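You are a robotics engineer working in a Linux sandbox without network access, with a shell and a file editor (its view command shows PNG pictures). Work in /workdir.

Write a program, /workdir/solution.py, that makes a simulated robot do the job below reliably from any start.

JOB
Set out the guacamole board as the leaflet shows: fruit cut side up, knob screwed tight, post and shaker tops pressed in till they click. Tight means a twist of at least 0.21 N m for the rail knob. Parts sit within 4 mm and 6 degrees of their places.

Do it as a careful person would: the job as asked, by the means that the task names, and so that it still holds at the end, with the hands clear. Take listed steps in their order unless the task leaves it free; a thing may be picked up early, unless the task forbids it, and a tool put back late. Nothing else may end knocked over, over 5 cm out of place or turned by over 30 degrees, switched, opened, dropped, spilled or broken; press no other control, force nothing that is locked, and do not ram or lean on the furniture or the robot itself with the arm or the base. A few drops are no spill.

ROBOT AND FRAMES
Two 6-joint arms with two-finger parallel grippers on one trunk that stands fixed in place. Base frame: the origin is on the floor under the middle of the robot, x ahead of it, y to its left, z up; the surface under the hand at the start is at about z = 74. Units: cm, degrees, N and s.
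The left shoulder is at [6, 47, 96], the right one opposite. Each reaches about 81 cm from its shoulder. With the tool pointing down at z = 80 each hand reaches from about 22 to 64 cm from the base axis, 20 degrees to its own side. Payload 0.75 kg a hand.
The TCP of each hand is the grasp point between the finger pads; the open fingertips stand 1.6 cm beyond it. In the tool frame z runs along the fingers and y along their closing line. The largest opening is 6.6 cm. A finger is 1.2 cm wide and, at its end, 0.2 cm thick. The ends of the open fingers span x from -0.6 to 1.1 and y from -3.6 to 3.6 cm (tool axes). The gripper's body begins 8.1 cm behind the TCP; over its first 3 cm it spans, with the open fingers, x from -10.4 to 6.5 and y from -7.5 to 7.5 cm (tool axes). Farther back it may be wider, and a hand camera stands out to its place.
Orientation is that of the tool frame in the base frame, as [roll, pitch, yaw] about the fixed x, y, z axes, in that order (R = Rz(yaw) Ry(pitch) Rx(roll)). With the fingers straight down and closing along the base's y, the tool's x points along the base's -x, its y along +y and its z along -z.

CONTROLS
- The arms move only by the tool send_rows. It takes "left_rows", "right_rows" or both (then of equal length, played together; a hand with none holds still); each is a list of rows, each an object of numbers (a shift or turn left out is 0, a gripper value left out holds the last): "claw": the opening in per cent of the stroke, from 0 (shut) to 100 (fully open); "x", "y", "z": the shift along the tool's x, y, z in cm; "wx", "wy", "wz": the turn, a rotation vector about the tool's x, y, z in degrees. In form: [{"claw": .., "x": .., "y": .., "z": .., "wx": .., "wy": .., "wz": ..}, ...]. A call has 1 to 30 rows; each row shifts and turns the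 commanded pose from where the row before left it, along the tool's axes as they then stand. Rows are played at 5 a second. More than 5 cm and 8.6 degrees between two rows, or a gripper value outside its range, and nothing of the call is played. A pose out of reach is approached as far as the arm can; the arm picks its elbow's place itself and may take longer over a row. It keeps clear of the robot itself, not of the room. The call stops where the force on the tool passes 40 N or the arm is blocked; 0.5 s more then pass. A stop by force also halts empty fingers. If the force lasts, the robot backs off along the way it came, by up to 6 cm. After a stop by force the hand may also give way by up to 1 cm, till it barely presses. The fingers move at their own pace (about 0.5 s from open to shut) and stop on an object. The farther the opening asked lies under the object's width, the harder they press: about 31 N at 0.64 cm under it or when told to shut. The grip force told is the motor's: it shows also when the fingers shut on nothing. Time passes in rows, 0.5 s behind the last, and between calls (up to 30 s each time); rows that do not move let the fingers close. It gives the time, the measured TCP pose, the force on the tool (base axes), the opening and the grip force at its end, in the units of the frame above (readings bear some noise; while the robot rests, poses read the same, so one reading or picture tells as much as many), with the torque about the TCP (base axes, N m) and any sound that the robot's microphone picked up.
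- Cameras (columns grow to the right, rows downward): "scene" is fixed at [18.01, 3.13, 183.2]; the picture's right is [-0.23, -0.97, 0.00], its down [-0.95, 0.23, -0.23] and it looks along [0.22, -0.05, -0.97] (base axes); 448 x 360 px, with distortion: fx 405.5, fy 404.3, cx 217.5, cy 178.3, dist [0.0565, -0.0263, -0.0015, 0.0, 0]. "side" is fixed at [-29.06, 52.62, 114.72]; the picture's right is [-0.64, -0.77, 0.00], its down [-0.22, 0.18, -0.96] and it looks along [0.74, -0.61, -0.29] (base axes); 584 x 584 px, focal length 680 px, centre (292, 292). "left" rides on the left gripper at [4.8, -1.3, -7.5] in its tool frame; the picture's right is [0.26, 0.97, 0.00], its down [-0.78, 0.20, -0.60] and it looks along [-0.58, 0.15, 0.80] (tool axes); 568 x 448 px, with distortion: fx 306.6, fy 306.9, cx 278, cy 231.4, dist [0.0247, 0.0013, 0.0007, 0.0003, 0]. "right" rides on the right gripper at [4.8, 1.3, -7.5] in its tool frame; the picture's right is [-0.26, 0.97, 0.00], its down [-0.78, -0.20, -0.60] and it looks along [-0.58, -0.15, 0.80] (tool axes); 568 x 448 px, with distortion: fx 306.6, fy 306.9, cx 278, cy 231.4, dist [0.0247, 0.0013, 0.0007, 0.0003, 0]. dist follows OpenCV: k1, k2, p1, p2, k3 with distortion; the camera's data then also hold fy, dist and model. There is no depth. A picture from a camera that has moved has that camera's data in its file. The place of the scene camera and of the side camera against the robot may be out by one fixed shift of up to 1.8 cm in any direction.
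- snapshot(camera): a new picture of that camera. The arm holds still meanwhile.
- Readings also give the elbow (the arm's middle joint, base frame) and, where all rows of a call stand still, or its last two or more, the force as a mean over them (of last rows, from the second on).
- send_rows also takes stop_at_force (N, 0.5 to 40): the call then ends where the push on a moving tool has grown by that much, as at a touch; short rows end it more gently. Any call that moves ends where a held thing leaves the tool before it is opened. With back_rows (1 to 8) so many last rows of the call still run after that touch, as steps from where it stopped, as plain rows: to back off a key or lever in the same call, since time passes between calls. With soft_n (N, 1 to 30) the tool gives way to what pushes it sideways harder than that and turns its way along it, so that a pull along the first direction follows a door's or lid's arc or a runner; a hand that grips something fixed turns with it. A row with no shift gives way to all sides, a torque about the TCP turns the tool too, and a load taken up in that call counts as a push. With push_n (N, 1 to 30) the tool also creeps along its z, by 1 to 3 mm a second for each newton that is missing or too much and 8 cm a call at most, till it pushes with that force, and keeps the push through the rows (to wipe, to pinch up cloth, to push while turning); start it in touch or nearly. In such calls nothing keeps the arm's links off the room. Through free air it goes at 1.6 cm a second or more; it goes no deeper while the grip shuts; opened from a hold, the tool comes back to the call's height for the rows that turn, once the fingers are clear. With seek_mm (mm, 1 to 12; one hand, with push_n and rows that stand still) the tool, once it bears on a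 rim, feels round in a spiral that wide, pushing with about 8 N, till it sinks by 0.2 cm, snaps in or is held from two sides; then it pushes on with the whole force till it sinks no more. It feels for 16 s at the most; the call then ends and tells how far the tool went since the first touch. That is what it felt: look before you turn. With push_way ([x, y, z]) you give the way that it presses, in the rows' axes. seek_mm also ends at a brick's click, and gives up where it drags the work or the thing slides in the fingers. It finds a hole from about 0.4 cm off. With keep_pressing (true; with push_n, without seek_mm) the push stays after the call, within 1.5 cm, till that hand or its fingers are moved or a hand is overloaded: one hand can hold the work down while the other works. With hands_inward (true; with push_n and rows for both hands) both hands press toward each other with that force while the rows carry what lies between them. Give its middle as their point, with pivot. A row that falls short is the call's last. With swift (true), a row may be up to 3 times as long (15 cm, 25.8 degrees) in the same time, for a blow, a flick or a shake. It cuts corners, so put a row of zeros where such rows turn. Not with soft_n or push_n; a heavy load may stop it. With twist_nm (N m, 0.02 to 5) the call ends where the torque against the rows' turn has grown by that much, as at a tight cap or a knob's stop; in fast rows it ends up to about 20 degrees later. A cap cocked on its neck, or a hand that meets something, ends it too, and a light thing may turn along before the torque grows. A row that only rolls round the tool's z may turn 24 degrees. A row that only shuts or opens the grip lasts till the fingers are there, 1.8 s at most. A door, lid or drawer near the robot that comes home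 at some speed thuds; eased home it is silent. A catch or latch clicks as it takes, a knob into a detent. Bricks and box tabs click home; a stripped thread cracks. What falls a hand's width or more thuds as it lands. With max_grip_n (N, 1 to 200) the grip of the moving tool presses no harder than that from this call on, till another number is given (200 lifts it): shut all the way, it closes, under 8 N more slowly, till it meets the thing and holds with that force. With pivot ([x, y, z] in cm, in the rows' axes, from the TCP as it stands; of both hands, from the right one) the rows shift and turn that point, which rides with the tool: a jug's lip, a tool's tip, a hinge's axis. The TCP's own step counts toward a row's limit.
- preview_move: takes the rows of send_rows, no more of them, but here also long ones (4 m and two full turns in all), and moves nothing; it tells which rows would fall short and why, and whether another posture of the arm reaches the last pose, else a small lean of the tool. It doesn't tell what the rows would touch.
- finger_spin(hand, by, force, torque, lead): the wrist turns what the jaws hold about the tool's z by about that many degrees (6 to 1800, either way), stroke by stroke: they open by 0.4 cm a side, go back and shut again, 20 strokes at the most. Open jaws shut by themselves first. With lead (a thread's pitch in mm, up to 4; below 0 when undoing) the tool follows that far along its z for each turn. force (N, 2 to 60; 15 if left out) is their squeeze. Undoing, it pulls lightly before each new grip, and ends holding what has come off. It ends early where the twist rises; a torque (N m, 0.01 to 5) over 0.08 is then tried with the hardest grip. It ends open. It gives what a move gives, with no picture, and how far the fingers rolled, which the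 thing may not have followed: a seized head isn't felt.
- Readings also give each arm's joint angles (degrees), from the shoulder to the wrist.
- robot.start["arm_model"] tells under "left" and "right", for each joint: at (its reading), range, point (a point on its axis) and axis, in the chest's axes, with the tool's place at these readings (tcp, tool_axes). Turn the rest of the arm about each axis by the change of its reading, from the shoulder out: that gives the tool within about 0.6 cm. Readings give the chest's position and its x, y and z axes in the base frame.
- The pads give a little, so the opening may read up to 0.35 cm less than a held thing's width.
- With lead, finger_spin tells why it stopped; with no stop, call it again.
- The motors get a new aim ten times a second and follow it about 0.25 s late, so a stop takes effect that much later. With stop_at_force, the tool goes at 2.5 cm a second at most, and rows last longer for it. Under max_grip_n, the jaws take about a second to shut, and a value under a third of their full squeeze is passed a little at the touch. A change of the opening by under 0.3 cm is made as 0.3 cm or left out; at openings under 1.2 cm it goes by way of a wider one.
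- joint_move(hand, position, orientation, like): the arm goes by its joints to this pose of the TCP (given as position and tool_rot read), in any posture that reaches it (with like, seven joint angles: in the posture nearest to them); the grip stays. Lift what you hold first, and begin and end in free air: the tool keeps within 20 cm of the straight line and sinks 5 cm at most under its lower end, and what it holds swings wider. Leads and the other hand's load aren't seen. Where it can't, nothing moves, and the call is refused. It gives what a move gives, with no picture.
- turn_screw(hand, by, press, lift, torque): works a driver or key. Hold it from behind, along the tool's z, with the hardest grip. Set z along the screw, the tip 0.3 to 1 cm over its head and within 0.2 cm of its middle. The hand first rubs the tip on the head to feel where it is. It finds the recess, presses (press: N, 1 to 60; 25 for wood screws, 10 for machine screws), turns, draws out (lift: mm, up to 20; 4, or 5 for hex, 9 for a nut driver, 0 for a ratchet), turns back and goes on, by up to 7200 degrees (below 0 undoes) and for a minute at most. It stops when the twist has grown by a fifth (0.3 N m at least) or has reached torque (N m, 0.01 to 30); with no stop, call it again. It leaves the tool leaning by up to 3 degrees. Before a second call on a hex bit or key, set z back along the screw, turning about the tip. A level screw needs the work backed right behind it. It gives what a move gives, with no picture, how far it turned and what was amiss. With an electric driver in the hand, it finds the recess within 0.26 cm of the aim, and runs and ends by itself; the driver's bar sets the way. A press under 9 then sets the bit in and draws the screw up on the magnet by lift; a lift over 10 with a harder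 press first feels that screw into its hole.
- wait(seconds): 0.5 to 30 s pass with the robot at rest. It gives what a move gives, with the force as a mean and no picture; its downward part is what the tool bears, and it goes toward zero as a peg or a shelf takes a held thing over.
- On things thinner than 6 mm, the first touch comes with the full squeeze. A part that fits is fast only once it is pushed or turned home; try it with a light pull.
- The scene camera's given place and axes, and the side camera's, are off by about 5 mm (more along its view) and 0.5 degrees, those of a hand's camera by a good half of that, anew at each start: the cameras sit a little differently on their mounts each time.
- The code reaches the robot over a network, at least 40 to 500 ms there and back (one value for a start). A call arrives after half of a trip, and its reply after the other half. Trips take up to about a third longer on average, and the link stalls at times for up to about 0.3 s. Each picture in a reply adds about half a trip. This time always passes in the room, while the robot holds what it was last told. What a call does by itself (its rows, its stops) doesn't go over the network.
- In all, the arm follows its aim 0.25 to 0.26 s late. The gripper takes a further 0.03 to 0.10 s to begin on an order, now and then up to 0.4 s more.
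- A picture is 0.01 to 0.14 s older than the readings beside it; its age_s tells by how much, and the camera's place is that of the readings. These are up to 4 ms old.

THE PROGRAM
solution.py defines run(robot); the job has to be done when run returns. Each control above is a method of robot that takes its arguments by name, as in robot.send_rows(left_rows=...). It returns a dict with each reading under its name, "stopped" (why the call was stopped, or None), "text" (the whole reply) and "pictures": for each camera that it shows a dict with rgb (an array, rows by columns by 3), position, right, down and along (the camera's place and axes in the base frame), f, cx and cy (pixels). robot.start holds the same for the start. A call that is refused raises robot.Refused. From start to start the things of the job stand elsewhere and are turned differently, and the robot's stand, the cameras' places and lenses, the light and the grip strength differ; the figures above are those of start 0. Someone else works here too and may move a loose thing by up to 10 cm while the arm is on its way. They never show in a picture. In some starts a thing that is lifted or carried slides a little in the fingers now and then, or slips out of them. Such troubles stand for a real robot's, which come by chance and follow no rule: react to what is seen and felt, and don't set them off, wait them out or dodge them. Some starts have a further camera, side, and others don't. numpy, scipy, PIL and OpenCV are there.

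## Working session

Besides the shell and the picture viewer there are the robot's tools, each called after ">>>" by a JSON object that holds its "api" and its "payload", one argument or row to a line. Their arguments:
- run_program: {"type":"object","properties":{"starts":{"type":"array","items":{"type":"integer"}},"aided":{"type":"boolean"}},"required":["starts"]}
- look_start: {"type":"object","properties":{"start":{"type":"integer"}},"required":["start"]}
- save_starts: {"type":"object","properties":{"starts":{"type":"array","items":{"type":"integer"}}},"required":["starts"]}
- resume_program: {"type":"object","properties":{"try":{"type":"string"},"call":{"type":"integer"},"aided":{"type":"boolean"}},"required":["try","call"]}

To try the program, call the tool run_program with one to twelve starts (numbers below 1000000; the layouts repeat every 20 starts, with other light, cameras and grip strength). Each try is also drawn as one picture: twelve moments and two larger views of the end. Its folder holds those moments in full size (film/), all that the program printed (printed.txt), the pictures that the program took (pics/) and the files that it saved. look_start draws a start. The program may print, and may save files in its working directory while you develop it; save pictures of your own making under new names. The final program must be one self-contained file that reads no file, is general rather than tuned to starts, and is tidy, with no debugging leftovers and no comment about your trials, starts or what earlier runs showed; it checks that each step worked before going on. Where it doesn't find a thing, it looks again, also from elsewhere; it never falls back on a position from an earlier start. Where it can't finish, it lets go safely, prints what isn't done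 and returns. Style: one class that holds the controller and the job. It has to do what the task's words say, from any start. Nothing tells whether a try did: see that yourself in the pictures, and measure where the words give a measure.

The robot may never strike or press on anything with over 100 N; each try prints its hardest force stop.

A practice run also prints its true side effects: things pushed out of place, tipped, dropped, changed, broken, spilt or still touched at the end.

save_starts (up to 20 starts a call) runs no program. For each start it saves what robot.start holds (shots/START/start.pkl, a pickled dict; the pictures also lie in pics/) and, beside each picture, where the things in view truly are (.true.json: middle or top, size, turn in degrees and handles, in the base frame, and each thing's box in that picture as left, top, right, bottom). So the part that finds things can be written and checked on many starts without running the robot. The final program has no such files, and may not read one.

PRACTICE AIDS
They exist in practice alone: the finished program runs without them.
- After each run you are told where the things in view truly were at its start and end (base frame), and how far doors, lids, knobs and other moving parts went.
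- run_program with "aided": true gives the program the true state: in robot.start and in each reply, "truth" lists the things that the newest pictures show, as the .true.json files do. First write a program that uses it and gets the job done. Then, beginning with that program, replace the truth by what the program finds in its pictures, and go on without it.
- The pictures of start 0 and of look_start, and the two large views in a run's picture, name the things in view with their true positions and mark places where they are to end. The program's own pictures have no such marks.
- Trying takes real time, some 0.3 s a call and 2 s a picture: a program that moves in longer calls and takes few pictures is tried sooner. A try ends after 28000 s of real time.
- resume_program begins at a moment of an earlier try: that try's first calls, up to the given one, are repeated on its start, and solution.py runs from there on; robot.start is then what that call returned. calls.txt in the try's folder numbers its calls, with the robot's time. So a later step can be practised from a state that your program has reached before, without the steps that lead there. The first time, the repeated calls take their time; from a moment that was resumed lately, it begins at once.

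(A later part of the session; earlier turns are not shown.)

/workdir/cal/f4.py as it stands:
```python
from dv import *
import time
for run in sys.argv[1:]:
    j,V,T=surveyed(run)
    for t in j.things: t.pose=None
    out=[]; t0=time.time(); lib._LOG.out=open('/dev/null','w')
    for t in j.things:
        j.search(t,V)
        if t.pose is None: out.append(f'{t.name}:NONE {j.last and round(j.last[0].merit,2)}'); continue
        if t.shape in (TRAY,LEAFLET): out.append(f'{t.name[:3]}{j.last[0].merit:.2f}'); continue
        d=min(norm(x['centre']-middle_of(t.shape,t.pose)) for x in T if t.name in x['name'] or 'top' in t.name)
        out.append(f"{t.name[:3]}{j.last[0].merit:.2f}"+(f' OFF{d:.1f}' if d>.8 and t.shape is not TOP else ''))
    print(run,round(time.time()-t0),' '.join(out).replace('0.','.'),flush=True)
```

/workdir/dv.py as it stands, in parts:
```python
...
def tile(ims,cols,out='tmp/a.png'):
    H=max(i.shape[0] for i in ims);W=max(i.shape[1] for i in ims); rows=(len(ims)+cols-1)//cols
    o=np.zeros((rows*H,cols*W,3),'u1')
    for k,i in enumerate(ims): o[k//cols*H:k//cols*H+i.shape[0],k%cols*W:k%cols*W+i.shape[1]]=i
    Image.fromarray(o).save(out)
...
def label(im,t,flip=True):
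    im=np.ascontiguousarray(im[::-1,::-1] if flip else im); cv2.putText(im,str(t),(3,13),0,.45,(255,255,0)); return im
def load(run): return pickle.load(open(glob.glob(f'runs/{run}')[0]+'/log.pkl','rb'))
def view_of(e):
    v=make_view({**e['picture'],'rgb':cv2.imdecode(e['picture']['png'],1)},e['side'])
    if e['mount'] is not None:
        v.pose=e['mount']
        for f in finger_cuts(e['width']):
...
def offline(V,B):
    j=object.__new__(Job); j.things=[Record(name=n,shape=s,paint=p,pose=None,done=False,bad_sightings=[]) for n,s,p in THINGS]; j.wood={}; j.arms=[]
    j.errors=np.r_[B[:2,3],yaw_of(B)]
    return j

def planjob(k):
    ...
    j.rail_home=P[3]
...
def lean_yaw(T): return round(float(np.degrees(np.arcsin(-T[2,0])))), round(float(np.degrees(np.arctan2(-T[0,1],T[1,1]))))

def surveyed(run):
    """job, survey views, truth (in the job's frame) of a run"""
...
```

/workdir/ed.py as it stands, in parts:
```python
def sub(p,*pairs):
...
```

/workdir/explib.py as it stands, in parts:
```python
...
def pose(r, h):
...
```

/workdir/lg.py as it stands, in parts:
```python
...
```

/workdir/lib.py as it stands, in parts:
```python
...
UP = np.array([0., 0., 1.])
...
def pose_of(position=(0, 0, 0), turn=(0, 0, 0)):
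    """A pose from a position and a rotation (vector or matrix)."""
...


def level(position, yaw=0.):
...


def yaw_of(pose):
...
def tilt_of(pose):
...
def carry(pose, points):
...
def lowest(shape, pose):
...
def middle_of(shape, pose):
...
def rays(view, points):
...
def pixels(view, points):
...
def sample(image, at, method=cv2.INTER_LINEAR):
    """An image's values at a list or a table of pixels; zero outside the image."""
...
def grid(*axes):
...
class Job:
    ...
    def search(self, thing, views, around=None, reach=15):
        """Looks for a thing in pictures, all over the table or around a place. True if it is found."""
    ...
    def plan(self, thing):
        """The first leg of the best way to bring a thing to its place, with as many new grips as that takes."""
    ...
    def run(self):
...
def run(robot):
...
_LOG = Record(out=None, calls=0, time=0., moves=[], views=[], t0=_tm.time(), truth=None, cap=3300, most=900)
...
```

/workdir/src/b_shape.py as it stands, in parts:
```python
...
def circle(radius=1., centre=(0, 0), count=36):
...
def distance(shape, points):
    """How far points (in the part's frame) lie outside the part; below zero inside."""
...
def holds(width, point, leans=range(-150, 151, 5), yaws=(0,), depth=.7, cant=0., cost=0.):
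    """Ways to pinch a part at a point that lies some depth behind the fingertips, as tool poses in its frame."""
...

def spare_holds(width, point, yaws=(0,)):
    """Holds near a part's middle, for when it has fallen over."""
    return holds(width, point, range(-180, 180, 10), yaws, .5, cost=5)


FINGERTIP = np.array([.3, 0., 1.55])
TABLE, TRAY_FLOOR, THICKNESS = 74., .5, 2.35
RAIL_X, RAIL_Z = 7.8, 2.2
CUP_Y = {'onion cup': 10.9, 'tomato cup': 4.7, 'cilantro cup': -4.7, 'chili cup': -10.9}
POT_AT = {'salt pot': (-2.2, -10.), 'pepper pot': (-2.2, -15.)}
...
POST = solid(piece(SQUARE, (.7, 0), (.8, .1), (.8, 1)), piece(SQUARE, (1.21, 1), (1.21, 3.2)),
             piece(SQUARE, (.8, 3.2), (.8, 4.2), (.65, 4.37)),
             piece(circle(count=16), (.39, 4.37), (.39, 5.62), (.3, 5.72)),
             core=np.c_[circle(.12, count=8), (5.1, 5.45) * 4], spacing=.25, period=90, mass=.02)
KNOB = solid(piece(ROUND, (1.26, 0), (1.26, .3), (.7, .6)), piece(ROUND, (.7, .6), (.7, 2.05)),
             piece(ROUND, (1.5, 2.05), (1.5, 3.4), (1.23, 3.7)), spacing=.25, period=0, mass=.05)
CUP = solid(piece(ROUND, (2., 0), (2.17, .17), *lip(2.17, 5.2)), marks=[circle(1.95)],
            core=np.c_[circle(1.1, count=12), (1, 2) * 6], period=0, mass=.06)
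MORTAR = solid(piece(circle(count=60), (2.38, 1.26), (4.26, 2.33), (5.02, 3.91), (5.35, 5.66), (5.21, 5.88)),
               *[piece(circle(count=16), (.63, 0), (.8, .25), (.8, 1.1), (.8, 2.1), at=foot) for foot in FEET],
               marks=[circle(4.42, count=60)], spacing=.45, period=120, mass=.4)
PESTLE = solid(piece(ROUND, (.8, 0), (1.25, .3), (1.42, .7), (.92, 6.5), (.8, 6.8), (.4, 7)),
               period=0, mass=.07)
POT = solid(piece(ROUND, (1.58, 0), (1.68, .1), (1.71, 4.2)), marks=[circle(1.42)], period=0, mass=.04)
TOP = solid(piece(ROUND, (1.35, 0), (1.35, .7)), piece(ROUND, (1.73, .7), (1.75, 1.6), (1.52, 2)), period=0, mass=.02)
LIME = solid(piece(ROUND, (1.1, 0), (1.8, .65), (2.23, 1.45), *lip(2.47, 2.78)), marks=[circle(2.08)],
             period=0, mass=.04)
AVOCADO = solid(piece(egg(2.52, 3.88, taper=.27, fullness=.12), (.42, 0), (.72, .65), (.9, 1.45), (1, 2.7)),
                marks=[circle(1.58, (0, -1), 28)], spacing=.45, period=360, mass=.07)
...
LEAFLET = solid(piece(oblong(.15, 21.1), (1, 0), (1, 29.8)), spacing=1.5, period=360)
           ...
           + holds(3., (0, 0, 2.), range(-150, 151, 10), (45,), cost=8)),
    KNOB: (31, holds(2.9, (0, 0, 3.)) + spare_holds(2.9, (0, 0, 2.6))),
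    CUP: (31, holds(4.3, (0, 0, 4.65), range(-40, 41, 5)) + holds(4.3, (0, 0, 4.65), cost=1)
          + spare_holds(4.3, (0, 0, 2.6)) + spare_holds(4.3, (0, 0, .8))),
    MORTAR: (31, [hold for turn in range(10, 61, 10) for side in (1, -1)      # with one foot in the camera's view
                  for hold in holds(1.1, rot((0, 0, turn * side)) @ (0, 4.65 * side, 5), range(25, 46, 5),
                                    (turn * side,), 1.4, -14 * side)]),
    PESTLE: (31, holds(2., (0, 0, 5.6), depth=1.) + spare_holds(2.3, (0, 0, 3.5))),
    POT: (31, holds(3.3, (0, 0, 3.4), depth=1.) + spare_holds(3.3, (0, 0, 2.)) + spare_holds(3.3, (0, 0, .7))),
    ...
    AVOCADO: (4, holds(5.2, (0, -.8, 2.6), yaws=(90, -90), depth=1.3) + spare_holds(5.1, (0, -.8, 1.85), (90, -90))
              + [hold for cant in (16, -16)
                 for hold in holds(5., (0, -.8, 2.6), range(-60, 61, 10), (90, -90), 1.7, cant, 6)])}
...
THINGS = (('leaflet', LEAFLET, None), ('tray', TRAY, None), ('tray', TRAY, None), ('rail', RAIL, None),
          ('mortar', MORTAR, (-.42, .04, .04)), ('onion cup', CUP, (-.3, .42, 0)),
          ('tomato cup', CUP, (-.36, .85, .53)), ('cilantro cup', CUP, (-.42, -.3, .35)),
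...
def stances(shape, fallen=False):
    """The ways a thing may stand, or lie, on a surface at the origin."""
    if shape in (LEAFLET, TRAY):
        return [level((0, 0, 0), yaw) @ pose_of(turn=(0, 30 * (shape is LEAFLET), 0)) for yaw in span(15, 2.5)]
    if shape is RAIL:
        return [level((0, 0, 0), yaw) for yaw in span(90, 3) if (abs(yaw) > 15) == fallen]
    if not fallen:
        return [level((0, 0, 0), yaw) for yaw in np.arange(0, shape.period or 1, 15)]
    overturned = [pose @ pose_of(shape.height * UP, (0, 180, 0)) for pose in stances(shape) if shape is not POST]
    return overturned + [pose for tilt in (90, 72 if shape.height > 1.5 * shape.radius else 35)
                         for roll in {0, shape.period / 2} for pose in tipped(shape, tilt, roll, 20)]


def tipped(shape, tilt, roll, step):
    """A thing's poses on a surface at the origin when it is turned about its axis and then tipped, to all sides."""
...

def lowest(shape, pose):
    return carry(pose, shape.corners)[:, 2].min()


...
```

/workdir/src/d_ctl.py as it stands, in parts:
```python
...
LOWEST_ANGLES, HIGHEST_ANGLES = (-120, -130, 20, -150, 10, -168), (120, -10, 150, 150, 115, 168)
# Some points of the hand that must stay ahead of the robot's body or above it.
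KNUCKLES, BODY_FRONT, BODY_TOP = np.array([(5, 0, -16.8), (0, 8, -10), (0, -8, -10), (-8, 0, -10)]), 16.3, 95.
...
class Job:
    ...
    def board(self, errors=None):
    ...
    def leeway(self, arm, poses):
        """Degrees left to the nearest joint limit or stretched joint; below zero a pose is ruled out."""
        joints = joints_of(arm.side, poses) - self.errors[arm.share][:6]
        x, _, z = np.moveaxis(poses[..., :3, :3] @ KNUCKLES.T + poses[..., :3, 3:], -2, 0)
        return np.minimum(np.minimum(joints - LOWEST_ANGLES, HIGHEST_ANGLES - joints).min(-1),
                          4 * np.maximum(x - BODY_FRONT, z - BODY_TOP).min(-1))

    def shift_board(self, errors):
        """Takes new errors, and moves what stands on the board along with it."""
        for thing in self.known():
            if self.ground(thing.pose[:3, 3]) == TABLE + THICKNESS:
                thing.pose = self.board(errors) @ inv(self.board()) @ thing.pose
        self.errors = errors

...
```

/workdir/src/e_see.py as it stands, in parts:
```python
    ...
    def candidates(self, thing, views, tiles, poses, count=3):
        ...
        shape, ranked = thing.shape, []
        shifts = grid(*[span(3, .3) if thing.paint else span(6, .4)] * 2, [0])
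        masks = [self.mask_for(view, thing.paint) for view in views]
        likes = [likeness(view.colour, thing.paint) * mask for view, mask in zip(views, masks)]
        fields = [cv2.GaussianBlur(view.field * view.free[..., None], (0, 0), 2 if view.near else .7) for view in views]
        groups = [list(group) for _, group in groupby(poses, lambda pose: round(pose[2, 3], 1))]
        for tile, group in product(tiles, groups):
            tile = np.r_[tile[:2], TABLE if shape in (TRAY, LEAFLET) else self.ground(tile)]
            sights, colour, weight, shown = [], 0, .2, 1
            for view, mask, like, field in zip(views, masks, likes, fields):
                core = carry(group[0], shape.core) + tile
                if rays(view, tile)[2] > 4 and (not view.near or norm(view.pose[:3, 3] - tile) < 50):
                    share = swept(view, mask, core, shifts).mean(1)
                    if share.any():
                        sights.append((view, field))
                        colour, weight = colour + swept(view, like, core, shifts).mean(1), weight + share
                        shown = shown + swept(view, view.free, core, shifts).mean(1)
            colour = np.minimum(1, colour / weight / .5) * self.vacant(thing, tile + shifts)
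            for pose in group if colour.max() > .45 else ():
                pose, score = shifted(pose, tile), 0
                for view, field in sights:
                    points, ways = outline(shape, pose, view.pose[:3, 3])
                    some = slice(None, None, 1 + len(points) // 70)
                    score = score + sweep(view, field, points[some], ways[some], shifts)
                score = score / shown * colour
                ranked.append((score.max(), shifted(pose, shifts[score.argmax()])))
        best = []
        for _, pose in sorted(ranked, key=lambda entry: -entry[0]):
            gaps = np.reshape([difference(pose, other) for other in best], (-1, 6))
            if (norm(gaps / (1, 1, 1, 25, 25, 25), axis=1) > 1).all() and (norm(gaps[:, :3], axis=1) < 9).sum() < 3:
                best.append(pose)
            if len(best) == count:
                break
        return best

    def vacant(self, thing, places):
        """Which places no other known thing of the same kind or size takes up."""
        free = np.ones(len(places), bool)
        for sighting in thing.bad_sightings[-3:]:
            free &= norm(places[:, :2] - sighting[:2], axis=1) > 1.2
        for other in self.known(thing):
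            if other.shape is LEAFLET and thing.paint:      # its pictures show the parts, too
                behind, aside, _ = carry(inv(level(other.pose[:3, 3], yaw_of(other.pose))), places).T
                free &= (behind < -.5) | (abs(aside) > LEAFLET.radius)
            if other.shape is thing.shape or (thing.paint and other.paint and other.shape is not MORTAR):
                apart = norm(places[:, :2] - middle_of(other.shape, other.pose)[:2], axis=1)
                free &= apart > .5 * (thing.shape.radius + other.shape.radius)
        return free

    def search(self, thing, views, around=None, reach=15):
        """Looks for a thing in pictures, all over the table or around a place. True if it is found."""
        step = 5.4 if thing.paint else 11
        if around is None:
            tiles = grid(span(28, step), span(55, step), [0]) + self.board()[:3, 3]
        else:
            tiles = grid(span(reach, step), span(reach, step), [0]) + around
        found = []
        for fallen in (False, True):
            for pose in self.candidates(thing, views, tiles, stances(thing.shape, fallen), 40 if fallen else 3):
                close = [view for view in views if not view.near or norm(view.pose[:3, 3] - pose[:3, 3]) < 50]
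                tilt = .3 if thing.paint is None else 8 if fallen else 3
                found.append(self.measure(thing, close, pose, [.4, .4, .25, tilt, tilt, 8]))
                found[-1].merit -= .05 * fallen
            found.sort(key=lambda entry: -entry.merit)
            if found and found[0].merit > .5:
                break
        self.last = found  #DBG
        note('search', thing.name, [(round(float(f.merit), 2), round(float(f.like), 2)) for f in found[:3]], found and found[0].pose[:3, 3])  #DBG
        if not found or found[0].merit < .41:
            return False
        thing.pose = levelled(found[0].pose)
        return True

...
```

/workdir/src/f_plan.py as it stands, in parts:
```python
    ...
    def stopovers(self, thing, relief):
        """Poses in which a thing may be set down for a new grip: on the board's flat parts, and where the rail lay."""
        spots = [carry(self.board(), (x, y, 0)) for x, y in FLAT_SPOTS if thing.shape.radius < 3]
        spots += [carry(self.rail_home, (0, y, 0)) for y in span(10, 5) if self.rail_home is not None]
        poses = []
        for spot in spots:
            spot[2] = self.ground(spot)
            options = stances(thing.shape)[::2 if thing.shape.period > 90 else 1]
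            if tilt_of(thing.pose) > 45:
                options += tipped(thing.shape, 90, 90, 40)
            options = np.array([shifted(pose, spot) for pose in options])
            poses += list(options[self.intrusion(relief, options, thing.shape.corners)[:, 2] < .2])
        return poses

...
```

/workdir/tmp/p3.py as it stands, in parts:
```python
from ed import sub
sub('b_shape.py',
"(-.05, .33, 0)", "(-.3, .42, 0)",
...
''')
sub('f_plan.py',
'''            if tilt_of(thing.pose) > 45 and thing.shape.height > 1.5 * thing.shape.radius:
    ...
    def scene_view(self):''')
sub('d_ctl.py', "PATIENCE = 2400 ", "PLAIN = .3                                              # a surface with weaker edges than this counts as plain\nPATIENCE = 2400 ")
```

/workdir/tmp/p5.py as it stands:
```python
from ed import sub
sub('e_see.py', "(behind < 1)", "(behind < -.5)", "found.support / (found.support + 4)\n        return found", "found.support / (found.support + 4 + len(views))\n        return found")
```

View /workdir/tmp/a.png

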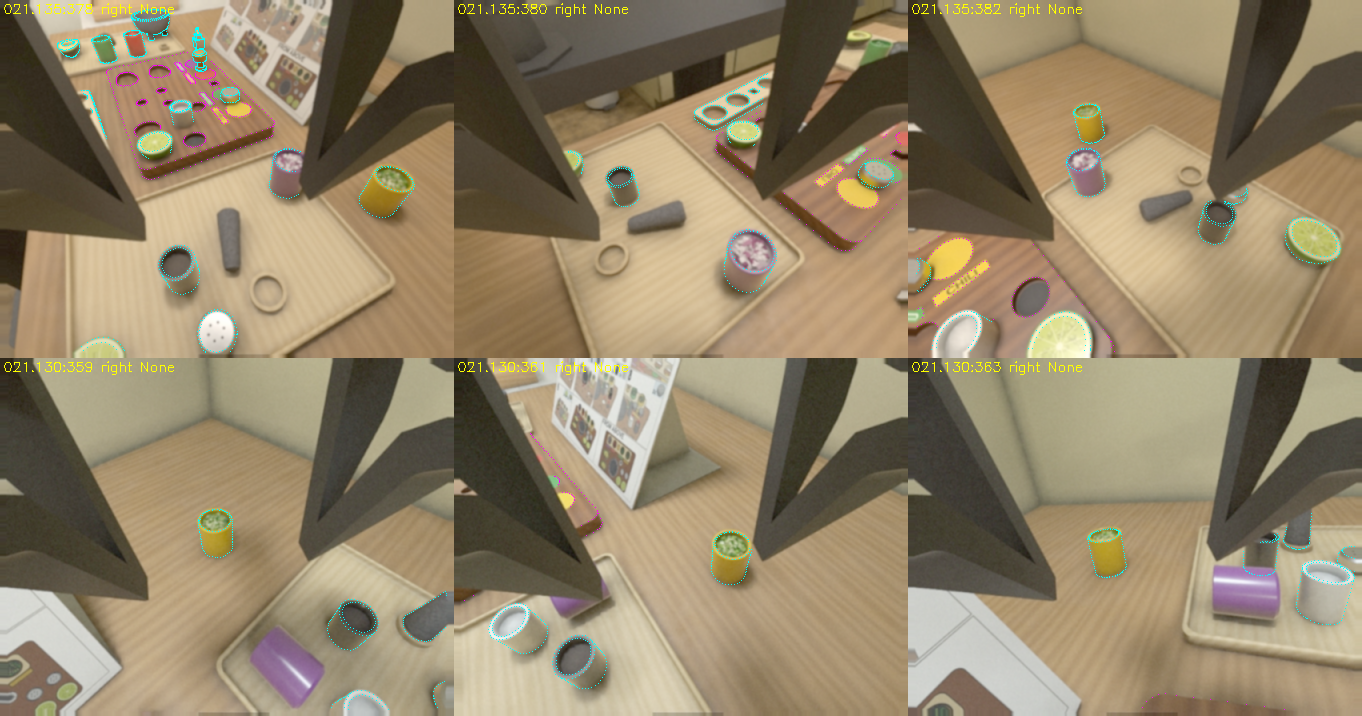

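```bash
cd /workdir && ./rg.py 021.135 86 125 'travel|search|believed|STOPPED|FLIP' 110 | head -32; cat >> dv.py <<'EOF'

def hunted(run,call,n=4):
    """job and the views of the search that was made at this call"""
    E=[e for e in load(run.replace('.','_start'))['views'] if e['call']<=call][-n:]; j=offline(None,E[-1]['board'])
    for t,d in zip(j.things,E[-1]['things']): t.pose,t.lost_at=d['pose'],d['lost_at']
    T={(t['name'],tuple(np.round(np.array(t['centre'])/2))):t for e in E for t in (e['truth'] or [])}
    return j,[view_of(e) for e in E],list(T.values())
EOF
cat > cal/h1.py <<'EOF'
from dv import *
import time
lib._LOG.out=open('/dev/null','w')
for a in sys.argv[1:]:
    name,r=a.split('@'); run,c=r.split(':'); j,V,T=hunted(run,int(c)); th=[t for t in j.things if name in t.name and t.pose is None][0]
    t0=time.time(); j.search(th,V,np.r_[th.lost_at[:2],76],16); out=''
    for f in j.last[:4]:
        t=min([t for t in T if name in t['name']],key=lambda t:norm(t['centre']-middle_of(th.shape,f.pose)))
        out+=f" | {f.merit:.2f} q{f.quality:.2f} l{f.like:.2f} off{norm(t['centre']-middle_of(th.shape,f.pose)):.1f} t{tilt_of(f.pose):.0f}/{t['tilt']}"
    print(a,round(time.time()-t0),out.replace('0.','.'),flush=True)
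EOF
./py cal/h1.py pestle@021.135:384 pestle@021.137:240 knob@021.124:199 knob@021.128:377 knob@021.130:58 knob@021.137:107 onion@021.130:365 knob@021.121:152
```

```text
== 021.135
[86] travel left [12. 22. 98.] clear 82.80 rows 0 12 0 leeway 33.91
[88] search avocado [(.42, .34), (.37, .33), (.31, .32)] [22.21 -61.45 76.5 ]
[88] believed [-29.9 -52.71 .15] 175.00 98.56
[88] travel right [27.07 -55.49 85.04] clear 80.60 rows 0 22 0 leeway 16.78
[90] travel right [30.01 -63.86 85.04] clear 78.36 rows 0 12 0 leeway 7.79
[92] travel right [32.82 -63.92 94.09] clear 77.07 rows 0 4 0 leeway 9.00
[94] travel right [22.81 -50.57 94.09] clear 78.22 rows 0 14 0 leeway 17.22
[96] travel right [11.79 -64.61 94.09] clear 77.03 rows 0 17 0 leeway 17.53
[97] STOPPED row 16: the force on the tool passed its limit at 48 N (the readings are from after the stop)
[98] travel right [36.86 -52.38 88.21] clear 80.41 rows 0 22 0 leeway 20.71
[99] STOPPED row 5: the force on the tool passed its limit at 40 N (the readings are from after the stop)
[100] travel right [31.34 -67.39 94.09] clear 77.24 rows 0 25 0 leeway 7.25
[101] STOPPED row 6: the force on the tool passed its limit at 48 N (the readings are from after the stop)
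[102] travel right [12. -22. 98.] clear 79.88 rows 0 12 0 leeway 25.86
[104] search avocado [(.55, .45), (.33, .35), (.29, .45)] [8.18 -64. 76.66]
[104] believed [-44. -54.88 .31] -84.54 89.12
[104] travel right [15.1 -66.62 85.42] clear 80.69 rows 0 31 0 leeway 6.22
[105] STOPPED row 30: the force on the tool passed its limit at 40 N (the readings are from after the stop)
[106] travel right [3.28 -67.9 86.28] clear 82.01 rows 0 26 0 leeway 1.49
[107] STOPPED row 4: the force on the tool passed its limit at 52 N (the readings are from after the stop)
[108] travel right [12.17 -61.21 86.28] clear 77.26 rows 0 5 0 leeway 2.90
[109] STOPPED row 4: the force on the tool passed its limit at 40 N (the readings are from after the stop)
[110] travel right [9.96 -70.74 86.28] clear 80.98 rows 0 14 0 leeway 4.74
[111] STOPPED row 6: the force on the tool passed its limit at 54 N (the readings are from after the stop)
[112] travel right [18.79 -66.47 94.09] clear 77.14 rows 0 5 0 leeway 9.90
[113] STOPPED row 5: the force on the tool passed its limit at 49 N (the readings are from after the stop)
[114] travel right [15.63 -56.05 94.09] clear 77.36 rows 0 7 0 leeway 8.12
[116] travel right [11.35 -74.42 94.09] clear 76.94 rows 0 17 0 leeway 7.15
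[117] STOPPED row 10: the force on the tool passed its limit at 53 N (the readings are from after the stop)
[118] travel right [-2.24 -67.16 94.09] clear 77.10 rows 0 27 0 leeway 4.87
[119] STOPPED row 4: the force on the tool passed its limit at 56 N (the readings are from after the stop)
pestle@021.135:384 2  | .36 q.45 l.43 off18.8 t175/95 | .32 q.39 l.42 off2.1 t106/95 | .31 q.33 l.59 off2.6 t3/95 | .30 q.50 l.50 off18.0 t85/95
pestle@021.137:240 3  | .68 q.75 l.73 off.1 t95/95 | .55 q.62 l.72 off.2 t74/95 | .52 q.59 l.70 off.3 t78/95 | .30 q.32 l.55 off2.5 t8/95
knob@021.124:199 0  | .52 q.53 l.65 off1.1 t3/180 | .33 q.34 l.62 off1.2 t3/180 | .20 q.34 l.26 off22.0 t4/180
knob@021.128:377 0  | .63 q.64 l.56 off.6 t1/180 | .38 q.40 l.43 off1.8 t11/180 | .18 q.25 l.31 off22.0 t3/180
knob@021.130:58 1  | .53 q.67 l.35 off.3 t156/154 | .43 q.50 l.36 off.5 t10/154 | .33 q.40 l.41 off13.9 t59/154 | .29 q.39 l.35 off.5 t79/154
knob@021.137:107 2  | .35 q.40 l.38 off9.1 t3/0 | .33 q.46 l.35 off9.1 t174/0 | .19 q.24 l.33 off.9 t4/0 | .18 q.31 l.24 off.5 t4/153
onion@021.130:365 1  | .46 q.76 l.28 off.4 t90/90 | .39 q.80 l.23 off.4 t91/90 | .28 q.50 l.28 off.4 t90/90 | .23 q.29 l.35 off.9 t3/90
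knob@021.121:152 1  | .49 q.55 l.59 off.4 t98/97 | .49 q.55 l.59 off.4 t97/97 | .33 q.39 l.47 off.7 t77/97 | .32 q.33 l.64 off.7 t4/97
```

```bash
cd /workdir && cat > cal/w1.py <<'EOF'
from dv import *
ims=[]
for run in ['021_start135','021_start130','021_start138','021_start124','020_start106','020_start107','020_start119','020_start102']:
    E=load(run)['views']; G=grid(np.arange(110,-10,-.6),np.arange(100,-100,-.6),[74.]); acc=np.zeros((len(G),3)); w=np.zeros(len(G))
    for e in E[1:15]+[e for e in E[15:] if e['side']!='scene' and e['pose'][2,3]>96][:25]:
        v=view_of(e); at=pixels(v,G).reshape(200,-1,2); ok=sample(v.free,at,0).ravel()*(rays(v,G)[:,2]>1)/norm(G-v.pose[:3,3],axis=1)**6
        acc+=ok[:,None]*sample(v.rgb,at).reshape(-1,3); w+=ok
    im=np.uint8(np.clip(acc/(w[:,None]+1e-30),0,255)).reshape(200,-1,3).copy()
    for y in (-80,-70,-60,60,70,80): im[::4,int((100-y)/.6)]=(0,255,255)
    for x in (20,80): im[int((110-x)/.6),::4]=(0,255,255)
    ims.append(label(im,run,False))
tile(ims,3)
EOF
./py cal/w1.py
```

```text
(no output)
```

View /workdir/tmp/a.png

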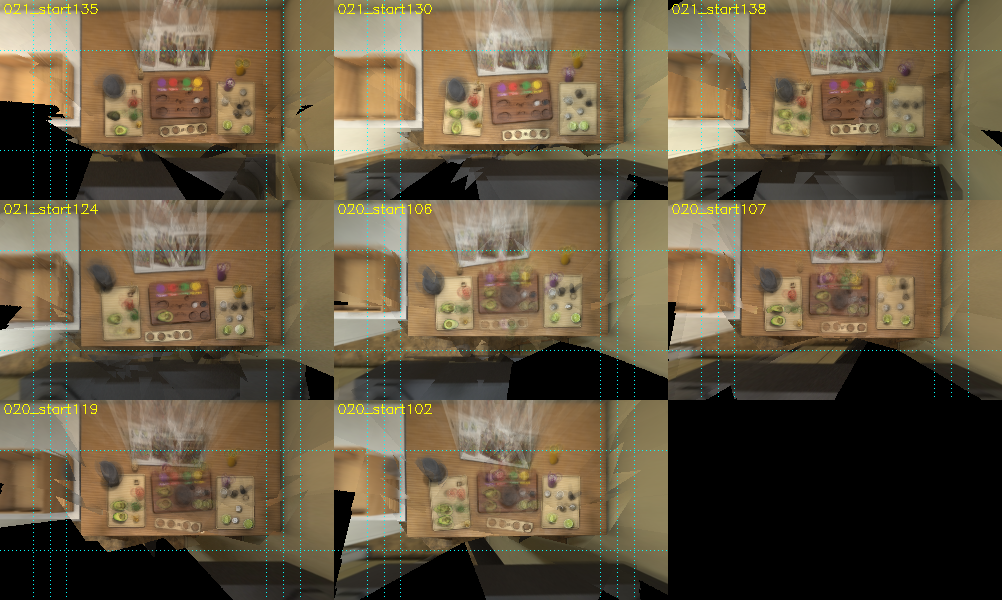

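```bash
cd /workdir && cat > tmp/p6.py <<'EOF'
from ed import sub
sub('b_shape.py',
"(-.3, .42, 0)", "(-.25, .45, -.06)",
"tipped(shape, tilt, roll, 20)", "tipped(shape, tilt, roll, 12)",
("def spare_holds", "FINGERTIP = "),
'''def spare_holds(width, *heights):
    """Holds from all sides at some heights of a part, for when it has fallen over."""
    return [hold for z in heights for hold in holds(width, (0, 0, z), range(-180, 180, 10), depth=.5, cost=10)]


''',
("    KNOB: (31, holds", "    MORTAR: (31"),
'''    KNOB: (31, holds(2.9, (0, 0, 3.)) + spare_holds(2.9, 2.6)),
    CUP: (31, holds(4.3, (0, 0, 4.65), range(-40, 41, 5)) + holds(4.3, (0, 0, 4.65), range(-70, 71, 5), cost=1)
          + spare_holds(4.3, .8, 2.6, 4.4)),
''',
("    PESTLE: (31, holds", "              + [hold for cant"),
'''    PESTLE: (31, holds(2., (0, 0, 5.6), depth=1.) + spare_holds(2.3, 3.5)),
    POT: (31, holds(3.3, (0, 0, 3.4), depth=1.) + spare_holds(3.3, .7, 2.)),
    TOP: (31, holds(3.45, (0, 0, 1.6), depth=.6) + spare_holds(3.45, 1.15)),
    LIME: (4, holds(5., (0, 0, 2.6), depth=1.2)),
    AVOCADO: (4, holds(5.2, (0, -.8, 2.6), yaws=(90, -90), depth=1.3)
''',
"RAIL_X, RAIL_Z = 7.8, 2.2\n", "TABLE_FRONT, TABLE_SIDE = 25., 59.                      # from the board's middle; walls and furniture lie beyond\nRAIL_X, RAIL_Z = 7.8, 2.2\n")
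sub('d_ctl.py',
("        x, _, z = np.moveaxis", "    def shift_board"),
'''        x, y, z = np.moveaxis(poses[..., :3, :3] @ KNUCKLES.T + poses[..., :3, 3:], -2, 0)
        room = np.minimum(np.maximum(x - BODY_FRONT, z - BODY_TOP), TABLE_SIDE - abs(y - self.errors[1]))
        return np.minimum(np.minimum(joints - LOWEST_ANGLES, HIGHEST_ANGLES - joints).min(-1), 4 * room.min(-1))

''',
"must stay ahead of the robot's body or above it.", "must stay over the table, and ahead of the robot's body or above it.")
sub('e_see.py',
'''        """Which places no other known thing of the same kind or size takes up."""
        free = np.ones(len(places), bool)
''','''        """Which places lie on the table where no other known thing of the same kind or size stands."""
        ahead, aside, _ = (places - self.board()[:3, 3]).T
        free = (ahead > 1 - TABLE_FRONT) & (abs(aside) < TABLE_SIDE - 6)
''',
"(norm(gaps[:, :3], axis=1) < 9).sum() < 3:", "(norm(gaps[:, :3], axis=1) < 9).sum() < 5:",
"40 if fallen else 3", "50 if fallen else 3",
"if found and found[0].merit > .5:", "if found and found[0].merit > .5 and thing.lost_at is None:",
"found[0].merit < .41", "found[0].merit < .42")
EOF
./py tmp/p6.py; ./build.py; (./py cal/h1.py pestle@021.135:384 pestle@021.137:240 knob@021.124:199 knob@021.128:377 knob@021.130:58 knob@021.137:107 onion@021.130:365 knob@021.121:152 chili@020.113:398 onion@020.106:378 salt@020.105:452 salt@020.107:502 pepper@020.107:538 knob@020.106:153 lime@021.121:313 lime@021.137:196 onion@021.137:410 avocado@021.128:213 > tmp/o1.txt & ./py cal/f4.py 020_start103 > tmp/o2.txt; wait); cut -c1-130 tmp/o1.txt; cat tmp/o2.txt
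```

```text
pestle@021.135:384 3  | .45 q.61 l.50 off17.1 t84/95 | .37 q.44 l.62 off1.5 t79/95 | .36 q.45 l.43 off18.8 t175/95 | .35 q.42 l.42
pestle@021.137:240 2  | .68 q.75 l.73 off.1 t95/95 | .68 q.75 l.73 off.1 t95/95 | .56 q.63 l.72 off.3 t75/95 | .55 q.62 l.72 off.2
knob@021.124:199 2  | .67 q.74 l.64 off1.1 t180/180 | .52 q.53 l.65 off1.1 t3/180 | .33 q.34 l.62 off1.2 t3/180 | .32 q.38 l.64 of
knob@021.128:377 8  | .75 q.82 l.63 off.6 t179/180 | .63 q.64 l.56 off.6 t1/180 | .38 q.40 l.43 off1.8 t11/180 | .34 q.40 l.56 off
knob@021.130:58 2  | .53 q.67 l.35 off.3 t156/154 | .43 q.50 l.36 off.5 t10/154 | .29 q.40 l.36 off.9 t77/154 | .29 q.37 l.38 off.
knob@021.137:107 2  | .35 q.40 l.38 off9.1 t3/0 | .33 q.46 l.35 off9.1 t174/0 | .19 q.24 l.33 off.9 t4/0 | .18 q.29 l.33 off9.0 t6
onion@021.130:365 1  | .69 q.76 l.43 off.4 t90/90 | .69 q.76 l.42 off.4 t88/90 | .66 q.79 l.37 off.4 t89/90 | .66 q.80 l.37 off.4 
knob@021.121:152 2  | .49 q.55 l.59 off.4 t97/97 | .33 q.39 l.48 off.7 t77/97 | .32 q.33 l.64 off.7 t4/97 | .30 q.36 l.58 off.8 t7
chili@020.113:398 1  | .79 q.81 l.43 off.2 t0/0 | .30 q.37 l.40 off.4 t67/0 | .27 q.33 l.42 off.5 t87/0 | .21 q.45 l.24 off.5 t101
onion@020.106:378 1  | .55 q.62 l.48 off.5 t86/90 | .52 q.65 l.37 off.5 t90/90 | .50 q.58 l.49 off.3 t88/90 | .48 q.60 l.37 off.4 
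salt@020.105:452 6  | .77 q.79 l.72 off.1 t22/27 | .63 q.70 l.73 off.4 t158/27 | .46 q.58 l.50 off15.0 t89/27 | .40 q.53 l.50 off1
salt@020.107:502 6  | .76 q.77 l.69 off.3 t0/0 | .64 q.70 l.75 off.4 t180/0 | .39 q.53 l.35 off28.7 t67/0 | .37 q.44 l.60 off.2 t8
pepper@020.107:538 1  | .77 q.84 l.68 off.5 t178/0 | .69 q.70 l.57 off.4 t1/0 | .37 q.44 l.43 off1.2 t85/0 | .34 q.41 l.43 off.9 t
knob@020.106:153 1  | .82 q.84 l.62 off.5 t1/0 | .64 q.70 l.70 off.5 t178/0 | .30 q.36 l.63 off.6 t73/0 | .29 q.35 l.59 off.6 t102
lime@021.121:313 3  | .85 q.87 l.70 off.2 t18/25 | .83 q.91 l.72 off.2 t23/25 | .83 q.90 l.71 off.2 t24/25 | .83 q.90 l.72 off.2 t
lime@021.137:196 5  | .86 q.94 l.74 off.2 t32/32 | .86 q.93 l.73 off.2 t32/32 | .86 q.93 l.76 off.2 t32/32 | .84 q.91 l.73 off.2 t
onion@021.137:410 1  | .81 q.83 l.48 off.1 t0/180 | .77 q.84 l.45 off.1 t179/180 | .26 q.33 l.50 off.3 t90/180 | .25 q.32 l.52 off
avocado@021.128:213 11  | .84 q.86 l.71 off.7 t1/0 | .77 q.84 l.71 off.8 t10/0 | .73 q.75 l.69 off.8 t4/0 | .73 q.80 l.69 off.9 t1Traceback (most recent call last):
  File "/workdir/cal/f4.py", line 8, in <module>
    j.search(t,V)
    ~~~~~~~~^^^^^
  File "/workdir/lib.py", line 1063, in search
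    if found and found[0].merit > .5 and thing.lost_at is None:
                                         ^^^^^^^^^^^^^
AttributeError: 'Record' object has no attribute 'lost_at'
```

```bash
cd /workdir && sed -i 's/done=False,bad_sightings=\[\])/done=False,bad_sightings=[],lost_at=None)/' dv.py && cat > tmp/p7.py <<'EOF'
from ed import sub
sub('b_shape.py',
"    overturned = [pose @ pose_of(shape.height * UP, (0, 180, 0)) for pose in stances(shape) if shape is not POST]\n",
"    overturned = [pose_of(shape.height * UP, (0, 180, 0))] * (shape in (KNOB, TOP, MORTAR))\n",
"(.8, 6.8), (.4, 7)),\n               period=0", "(.8, 6.8), (.4, 7)),\n               core=np.c_[circle(.5, count=8), (2.5, 3.5) * 4], period=0",
"(1.23, 3.7)), spacing=.25,", "(1.23, 3.7)),\n             core=np.c_[circle(.7, count=12), (2.2, 3.) * 6], spacing=.25,")
EOF
./py tmp/p7.py; ./build.py; (./py cal/h1.py pestle@021.135:384 pestle@021.137:240 knob@021.124:199 knob@021.130:58 knob@021.137:107 knob@021.121:152  pepper@020.107:538 knob@020.106:153 > tmp/o1.txt && ./py cal/f4.py 020_start119 >> tmp/o1.txt & ./py cal/f4.py 020_start103 > tmp/o2.txt; wait); cut -c1-170 tmp/o1.txt; cat tmp/o2.txt;  ./py cal/p1.py
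```

```text
pestle@021.135:384 2  | .79 q.86 l.85 off.8 t96/95 | .79 q.86 l.85 off.8 t96/95 | .54 q.61 l.85 off.9 t85/95 | .54 q.61 l.85 off.9 t85/95
pestle@021.137:240 1  | .55 q.62 l.73 off.1 t82/95 | .55 q.62 l.73 off.3 t74/95 | .54 q.61 l.73 off.7 t103/95 | .54 q.61 l.73 off.7 t103/95
knob@021.124:199 3  | .67 q.74 l.70 off1.1 t180/180 | .52 q.53 l.61 off1.1 t3/180 | .43 q.68 l.50 off21.1 t1/180 | .33 q.34 l.59 off1.2 t3/180
knob@021.130:58 3  | .63 q.72 l.38 off.2 t155/154 | .45 q.50 l.38 off.5 t10/154 | .34 q.40 l.41 off.5 t79/154 | .33 q.39 l.40 off.6 t85/154
knob@021.137:107 2  | .31 q.40 l.34 off9.1 t3/0 | .21 q.37 l.29 off.9 t173/153 | .17 q.24 l.30 off.9 t4/0 | .16 q.35 l.19 off.5 t6/153
knob@021.121:152 2  | .49 q.56 l.56 off.4 t97/97 | .41 q.47 l.54 off.5 t87/97 | .34 q.40 l.58 off.6 t76/97 | .32 q.33 l.62 off.7 t4/97
pepper@020.107:538 1  | .69 q.70 l.57 off.4 t1/0 | .37 q.44 l.43 off1.2 t85/0 | .37 q.43 l.53 off.6 t82/0 | .34 q.41 l.43 off.9 t91/0
knob@020.106:153 1  | .82 q.84 l.75 off.5 t1/0 | .64 q.70 l.56 off.5 t178/0 | .30 q.36 l.67 off.5 t73/0 | .27 q.33 l.64 off.6 t99/0
020_start119 130 lea.87 tra.76 tra.70 rai.90 mor.82 oni.78 tom.83 cil.85 lim.87 lim.85 avo.84 avo.81 chi.89 kno.83 pes.85 pep.77 sal.81 sha.81 sha.77 post:NONE .37
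020_start103 109 lea.91 tra.76 tra.70 rai.90 mor.77 oni.84 tom.79 cil.78 lim.83 lim.82 avo.82 avo.82 chi.84 kno.77 pes.83 pep.70 sal.76 sha.77 sha.73 pos.50
post L25R25 L35 L15R40(5,8) L80R50 L15R25 L15R20 L25R40(5,8) L50(6,9) L25R20 L20R25 L20R15 L20R20 L10R35 L20R25 L25R30 L25R25 L20R20 L5R15 L20R25 NONE
rail R25 R20 R30(3,4)* R30 R25 R20 R30(3,4)* R30(3,4)* R20 R25 R15 R20 R45(2,4) R25 R30 R25 R20 R10 R25 R35
knob R35 L30 R50 L45 R45 R35 L55 L50 R30 R30 R30 R35 L40 R35 R30 R35 R40 R25 R35 R45
screw r35/100 r35/120 r50/70 r40/100 r40/110 r30/100 r50/70 r45/60 r35/110 r35/100 r30/120 r35/100 r40/80 r35/100 r45/90 r40/110 r30/100 r25/120 r40/110 r45/80
onion cup R40 R35 R5L35 R15L20 R40 R40 R5L30 R20L30 R35 R40 R30 R40 R0L15 R40 R45(3,5) R40 R40 R30 R40 R5L40
tomato cup L40 L20 L-40(1,5) L35 L40 L45(3,5) L40(1,4) L40 L40 L40 L-40(1,4) L45(3,5) L30 L40 L5R50(3,6) L40 L40 L35 L45(3,4) L5R50(3,12)
cilantro cup R40 L0R10 L0R35 L0R20 L0R15 L5R15 L0R35 L0R30 R40 L0R15 R40 R40 L0R25 R35 L5R25 L0R20 L0R15 R35 L5R15 L5R30
chili cup R10 R10 R35 R15 R10 R15 R30 R20 R10 R10 R20 R15 R15 R10 R15 R15 R10 R5 R10 R25
mortar L24 L24 L24 L24 L24 L24 L24 L24 L24 L29 L24(1,4) L24 L24 L24 L24 L24 L24 L24 L24 L24R24
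pestle R0 R0 R15 R5 R0 R0 R15 R15 R0 R0 R0 R0 R10 R0 R10 R5 R0 R0 R0 R15
salt pot R0 R0 R5 R0 R0 R0 R10 R10 R0 R0 R0 R0 R5 R0 R0 R0 R0 R0 R0 R5
pepper pot R0 R0 R5 R0 R0 R0 R5 R5 R0 R0 R0 R0 R0 R0 R5 R0 R0 R0 R0 R0
shaker top R0 R0 R5 R0 R0 R0 R5 R5 R0 R-5 R0 R-5 R0 R0 R0 R0 R0 R0 R0 R0
shaker top R0 R-5 R0 R0 R0 R0 R0 R0 R0 R0 R0 R0 R0 R0 R0 R0 R0 R-5 R-5 R0
lime R5 R10 R10 R5 R5 R5 R5 R5 R5 R5 R10 R5 R5 R10 R10 R5 R5 R10 R5 R10
lime R-5 R-5 R-5 R-5 R-5 R-5 R-5 R-5 R-5 R-5 R-5 R-5 R-5 R-5 R-5 R-5 R-5 R-5 R-5 R-5
avocado L15 L0 L20 L0 L10 L20 L-20 L10 L15 L10 L-15(0,4) L20(1,4) L5 L15 L25(1,4) L-20 L10 L5 L20 L30(3,5)
avocado L0 L0 L5 L0 L0 L5 L5 L0 L5 L0 L10 L10 L-5 L5 L10 L5 L5 L0 L10 L15
```

```bash
cd /workdir && cat > cal/f6.py <<'EOF'
from dv import *
j,V,T=surveyed(sys.argv[1]); post=j.things[-1]; P=post.pose; post.pose=None; print('then',P[:3,3],P[:3,2],P[:3,0],lowest(POST,P))
c=[t for t in T if 'post' in t['name']][0]['centre']; j.search(post,V,c,3)
for f in j.last[:6]: print(round(f.merit,2),round(f.quality,2),round(f.like,2),f.pose[:3,3],f.pose[:3,2])
L=j.things[0].pose; print('tip behind leaflet',carry(inv(level(L[:3,3],yaw_of(L))),carry(P,POST.core.mean(0))))
k=planjob(19)
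for a,b in zip(k.things,j.things): a.pose=b.pose
k.errors[:3]=j.errors[:3]; k.post.pose=P; k.rail_home=k.rail.pose; leg=k.plan(k.post); print(leg and (leg.width,leg.costs,lean_yaw(leg.grasp)))
EOF
./py cal/f6.py 020_start119; ./lg.py 020_start119 post 'LEG|closed|TRUTH|plan|TROUBLE' 14
```

```text
then [66.7  19.   75.28] [ 0.96 -0.    0.29] [ 0.21  0.69 -0.69] 73.93446270623946
[0 0s] search post [(0.26, 0.32), (0.23, 0.34), (0.21, 0.35)] [64.33 33.04 76.21]
0.26 0.48 0.32 [64.33 33.04 76.21] [ 0.2  -0.96 -0.21]
0.23 0.33 0.34 [75.4  26.57 75.12] [-0.21 -0.9   0.38]
0.21 0.3 0.35 [77.18 27.69 75.25] [-0.44 -0.87  0.24]
0.21 0.33 0.32 [72.72 30.37 75.13] [-0.51 -0.77  0.39]
0.18 0.29 0.34 [74.45 31.76 75.08] [-0.61 -0.76  0.22]
0.18 0.31 0.3 [77.83 17.05 75.83] [-0.25  0.97 -0.04]
tip behind leaflet [ 0.55 19.34  2.42]
[0 0s] plan post 1000.00 92
None
== 020_start119
[37] TRUTH rail post [16.54 26.69 -.15] foot -2.65 yaw 191.00 tilt 73
[37] plan post 41.81 146
[37] LEG post left False lean 70.00 [9.44 8.52]
[43] closed 3.26 25.10 [.16 .01 .28 -.15 -.19 -.05]
[50] TRUTH rail post [-10.03 6.93 1.15] foot -.05 yaw -77.00 tilt 90
[64] TRUTH rail post [-10.03 6.93 1.15] foot -.05 yaw -77.00 tilt 90
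[64] plan post 9.26 2
[64] LEG post right True lean 50.00 [1.21 3.05]
[69] closed 2.31 24.70 [.01 -.06 .09 .12 -.17 .15]
[77] TRUTH rail post [7.92 -.05 2.05] foot -.85 yaw -90.00 tilt 1
[82] TRUTH rail post [7.82 -.04 1.85] foot -.95 yaw -90.00 tilt 0
[357] TRUTH cup rail [7.81 -.08 2.85] foot 2.25 yaw .00 tilt 0
[444] TRUTH cup rail [7.71 -.07 2.85] foot 2.25 yaw .00 tilt 0
[475] TRUTH cup rail [7.71 -.07 2.85] foot 2.15 yaw .00 tilt 0
```

```bash
cd /workdir && cat > tmp/p8.py <<'EOF'
from ed import sub
sub('b_shape.py',
("    return overturned + [pose for tilt", "def lowest"),
'''    return overturned + tipped(shape, 90, 12) + tipped(shape, 72 if shape.height > 1.5 * shape.radius else 35, 12)


def tipped(shape, tilt, step):
    """A thing's poses on a surface at the origin when it is tipped by an angle, to sides that lie a step apart."""
    poses = [pose_of(turn=(0, tilt, 0)) @ level(-shape.core.mean(0) * UP, roll) for roll in {0, shape.period / 2}]
    return [level((0, 0, -lowest(shape, pose)), yaw) @ pose for pose in poses for yaw in range(0, 360, step)]


''')
sub('f_plan.py', "tipped(thing.shape, 90, 90, 40)", "tipped(thing.shape, 90, 40)")
sub('e_see.py',
"self.vacant(thing, tile + shifts)", "self.vacant(thing, core.mean(0) + shifts)",
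'''            sights, colour, weight, shown = [], 0, .2, 1
            for view, mask, like, field in zip(views, masks, likes, fields):
                core = carry(group[0], shape.core) + tile
''','''            core, sights, colour, weight, shown = carry(group[0], shape.core) + tile, [], 0, .2, 1
            for view, mask, like, field in zip(views, masks, likes, fields):
''',
("                behind, aside, _ = carry(inv(level", "            if other.shape is thing.shape or"),
'''                behind, aside, _ = carry(inv(other.pose), places).T
                free &= (behind < .8 + distance(thing.shape, thing.shape.core.mean(0))) | (abs(aside) > LEAFLET.radius)
''',
'"""Which places lie on the table where no other known thing of the same kind or size stands."""',
'"""Where a thing\'s core may be: on the table, before the leaflet, and clear of things of its kind or size."""')
EOF
./py tmp/p8.py; ./build.py; (./py cal/f6.py 020_start119 > tmp/o1.txt && ./py cal/f4.py 020_start119 >> tmp/o1.txt & ./py cal/f4.py 020_start106 > tmp/o2.txt; ./py cal/d6.py 19 >> tmp/o2.txt; wait); cut -c1-190 tmp/o1.txt; cat tmp/o2.txt
```

```text
then [66.7  19.   75.28] [ 0.96 -0.    0.29] [ 0.21  0.69 -0.69] 73.93446270623946
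[0 0s] search post [(0.59, 0.47), (0.42, 0.45), (0.26, 0.32)] [66.71 19.   75.27]
0.59 0.65 0.47 [66.71 19.   75.27] [ 0.96 -0.    0.29]
0.42 0.48 0.45 [66.95 18.93 74.92] [0.94 0.01 0.33]
0.26 0.48 0.32 [64.33 33.04 76.21] [ 0.2  -0.96 -0.21]
0.24 0.31 0.44 [67.67 15.82 75.92] [0.8  0.58 0.15]
0.24 0.31 0.5 [71.21  5.55 75.64] [0.21 0.98 0.02]
0.23 0.33 0.34 [75.4  26.57 75.12] [-0.21 -0.9   0.38]
tip behind leaflet [ 0.55 19.34  2.42]
[0 0s] plan post 41.73 146
(np.float64(3.0), (np.float64(9.412127422233453), np.float64(8.506859785364234)), (70, -45))
020_start119 137 lea.87 tra.76 tra.70 rai.90 mor.82 oni.78 tom.83 cil.85 lim.87 lim.85 avo.84 avo.81 chi.89 kno.83 pes.85 pep.77 sal.81 sha.81 sha.77 pos.59
020_start106 36 lea.92 tra.71 tra.65 rai.89 mor.73 oni.74 tom.79 cil.74 lim.86 lim.83 avo.84 avo.79 chi.83 kno.79 pes.79 pep.64 sal.73 sha.77 sha.74 pos.54
[0 0s] search post [(0.54, 0.44), (0.54, 0.44), (0.37, 0.5)] [66.32 18.71 75.41]
69.3038387298584
[0 0s] plan post 41.82 146
left 3.0 False [9.47 8.39] [41.58 -2.15 78.06] [ 0.77 -0.64  0.  ] 2
[0 0s] plan post 18.97 146
right 0.75 True [5.36 8.61] [62.48 -8.65 75.35] [-0. -0.  1.] 2
```

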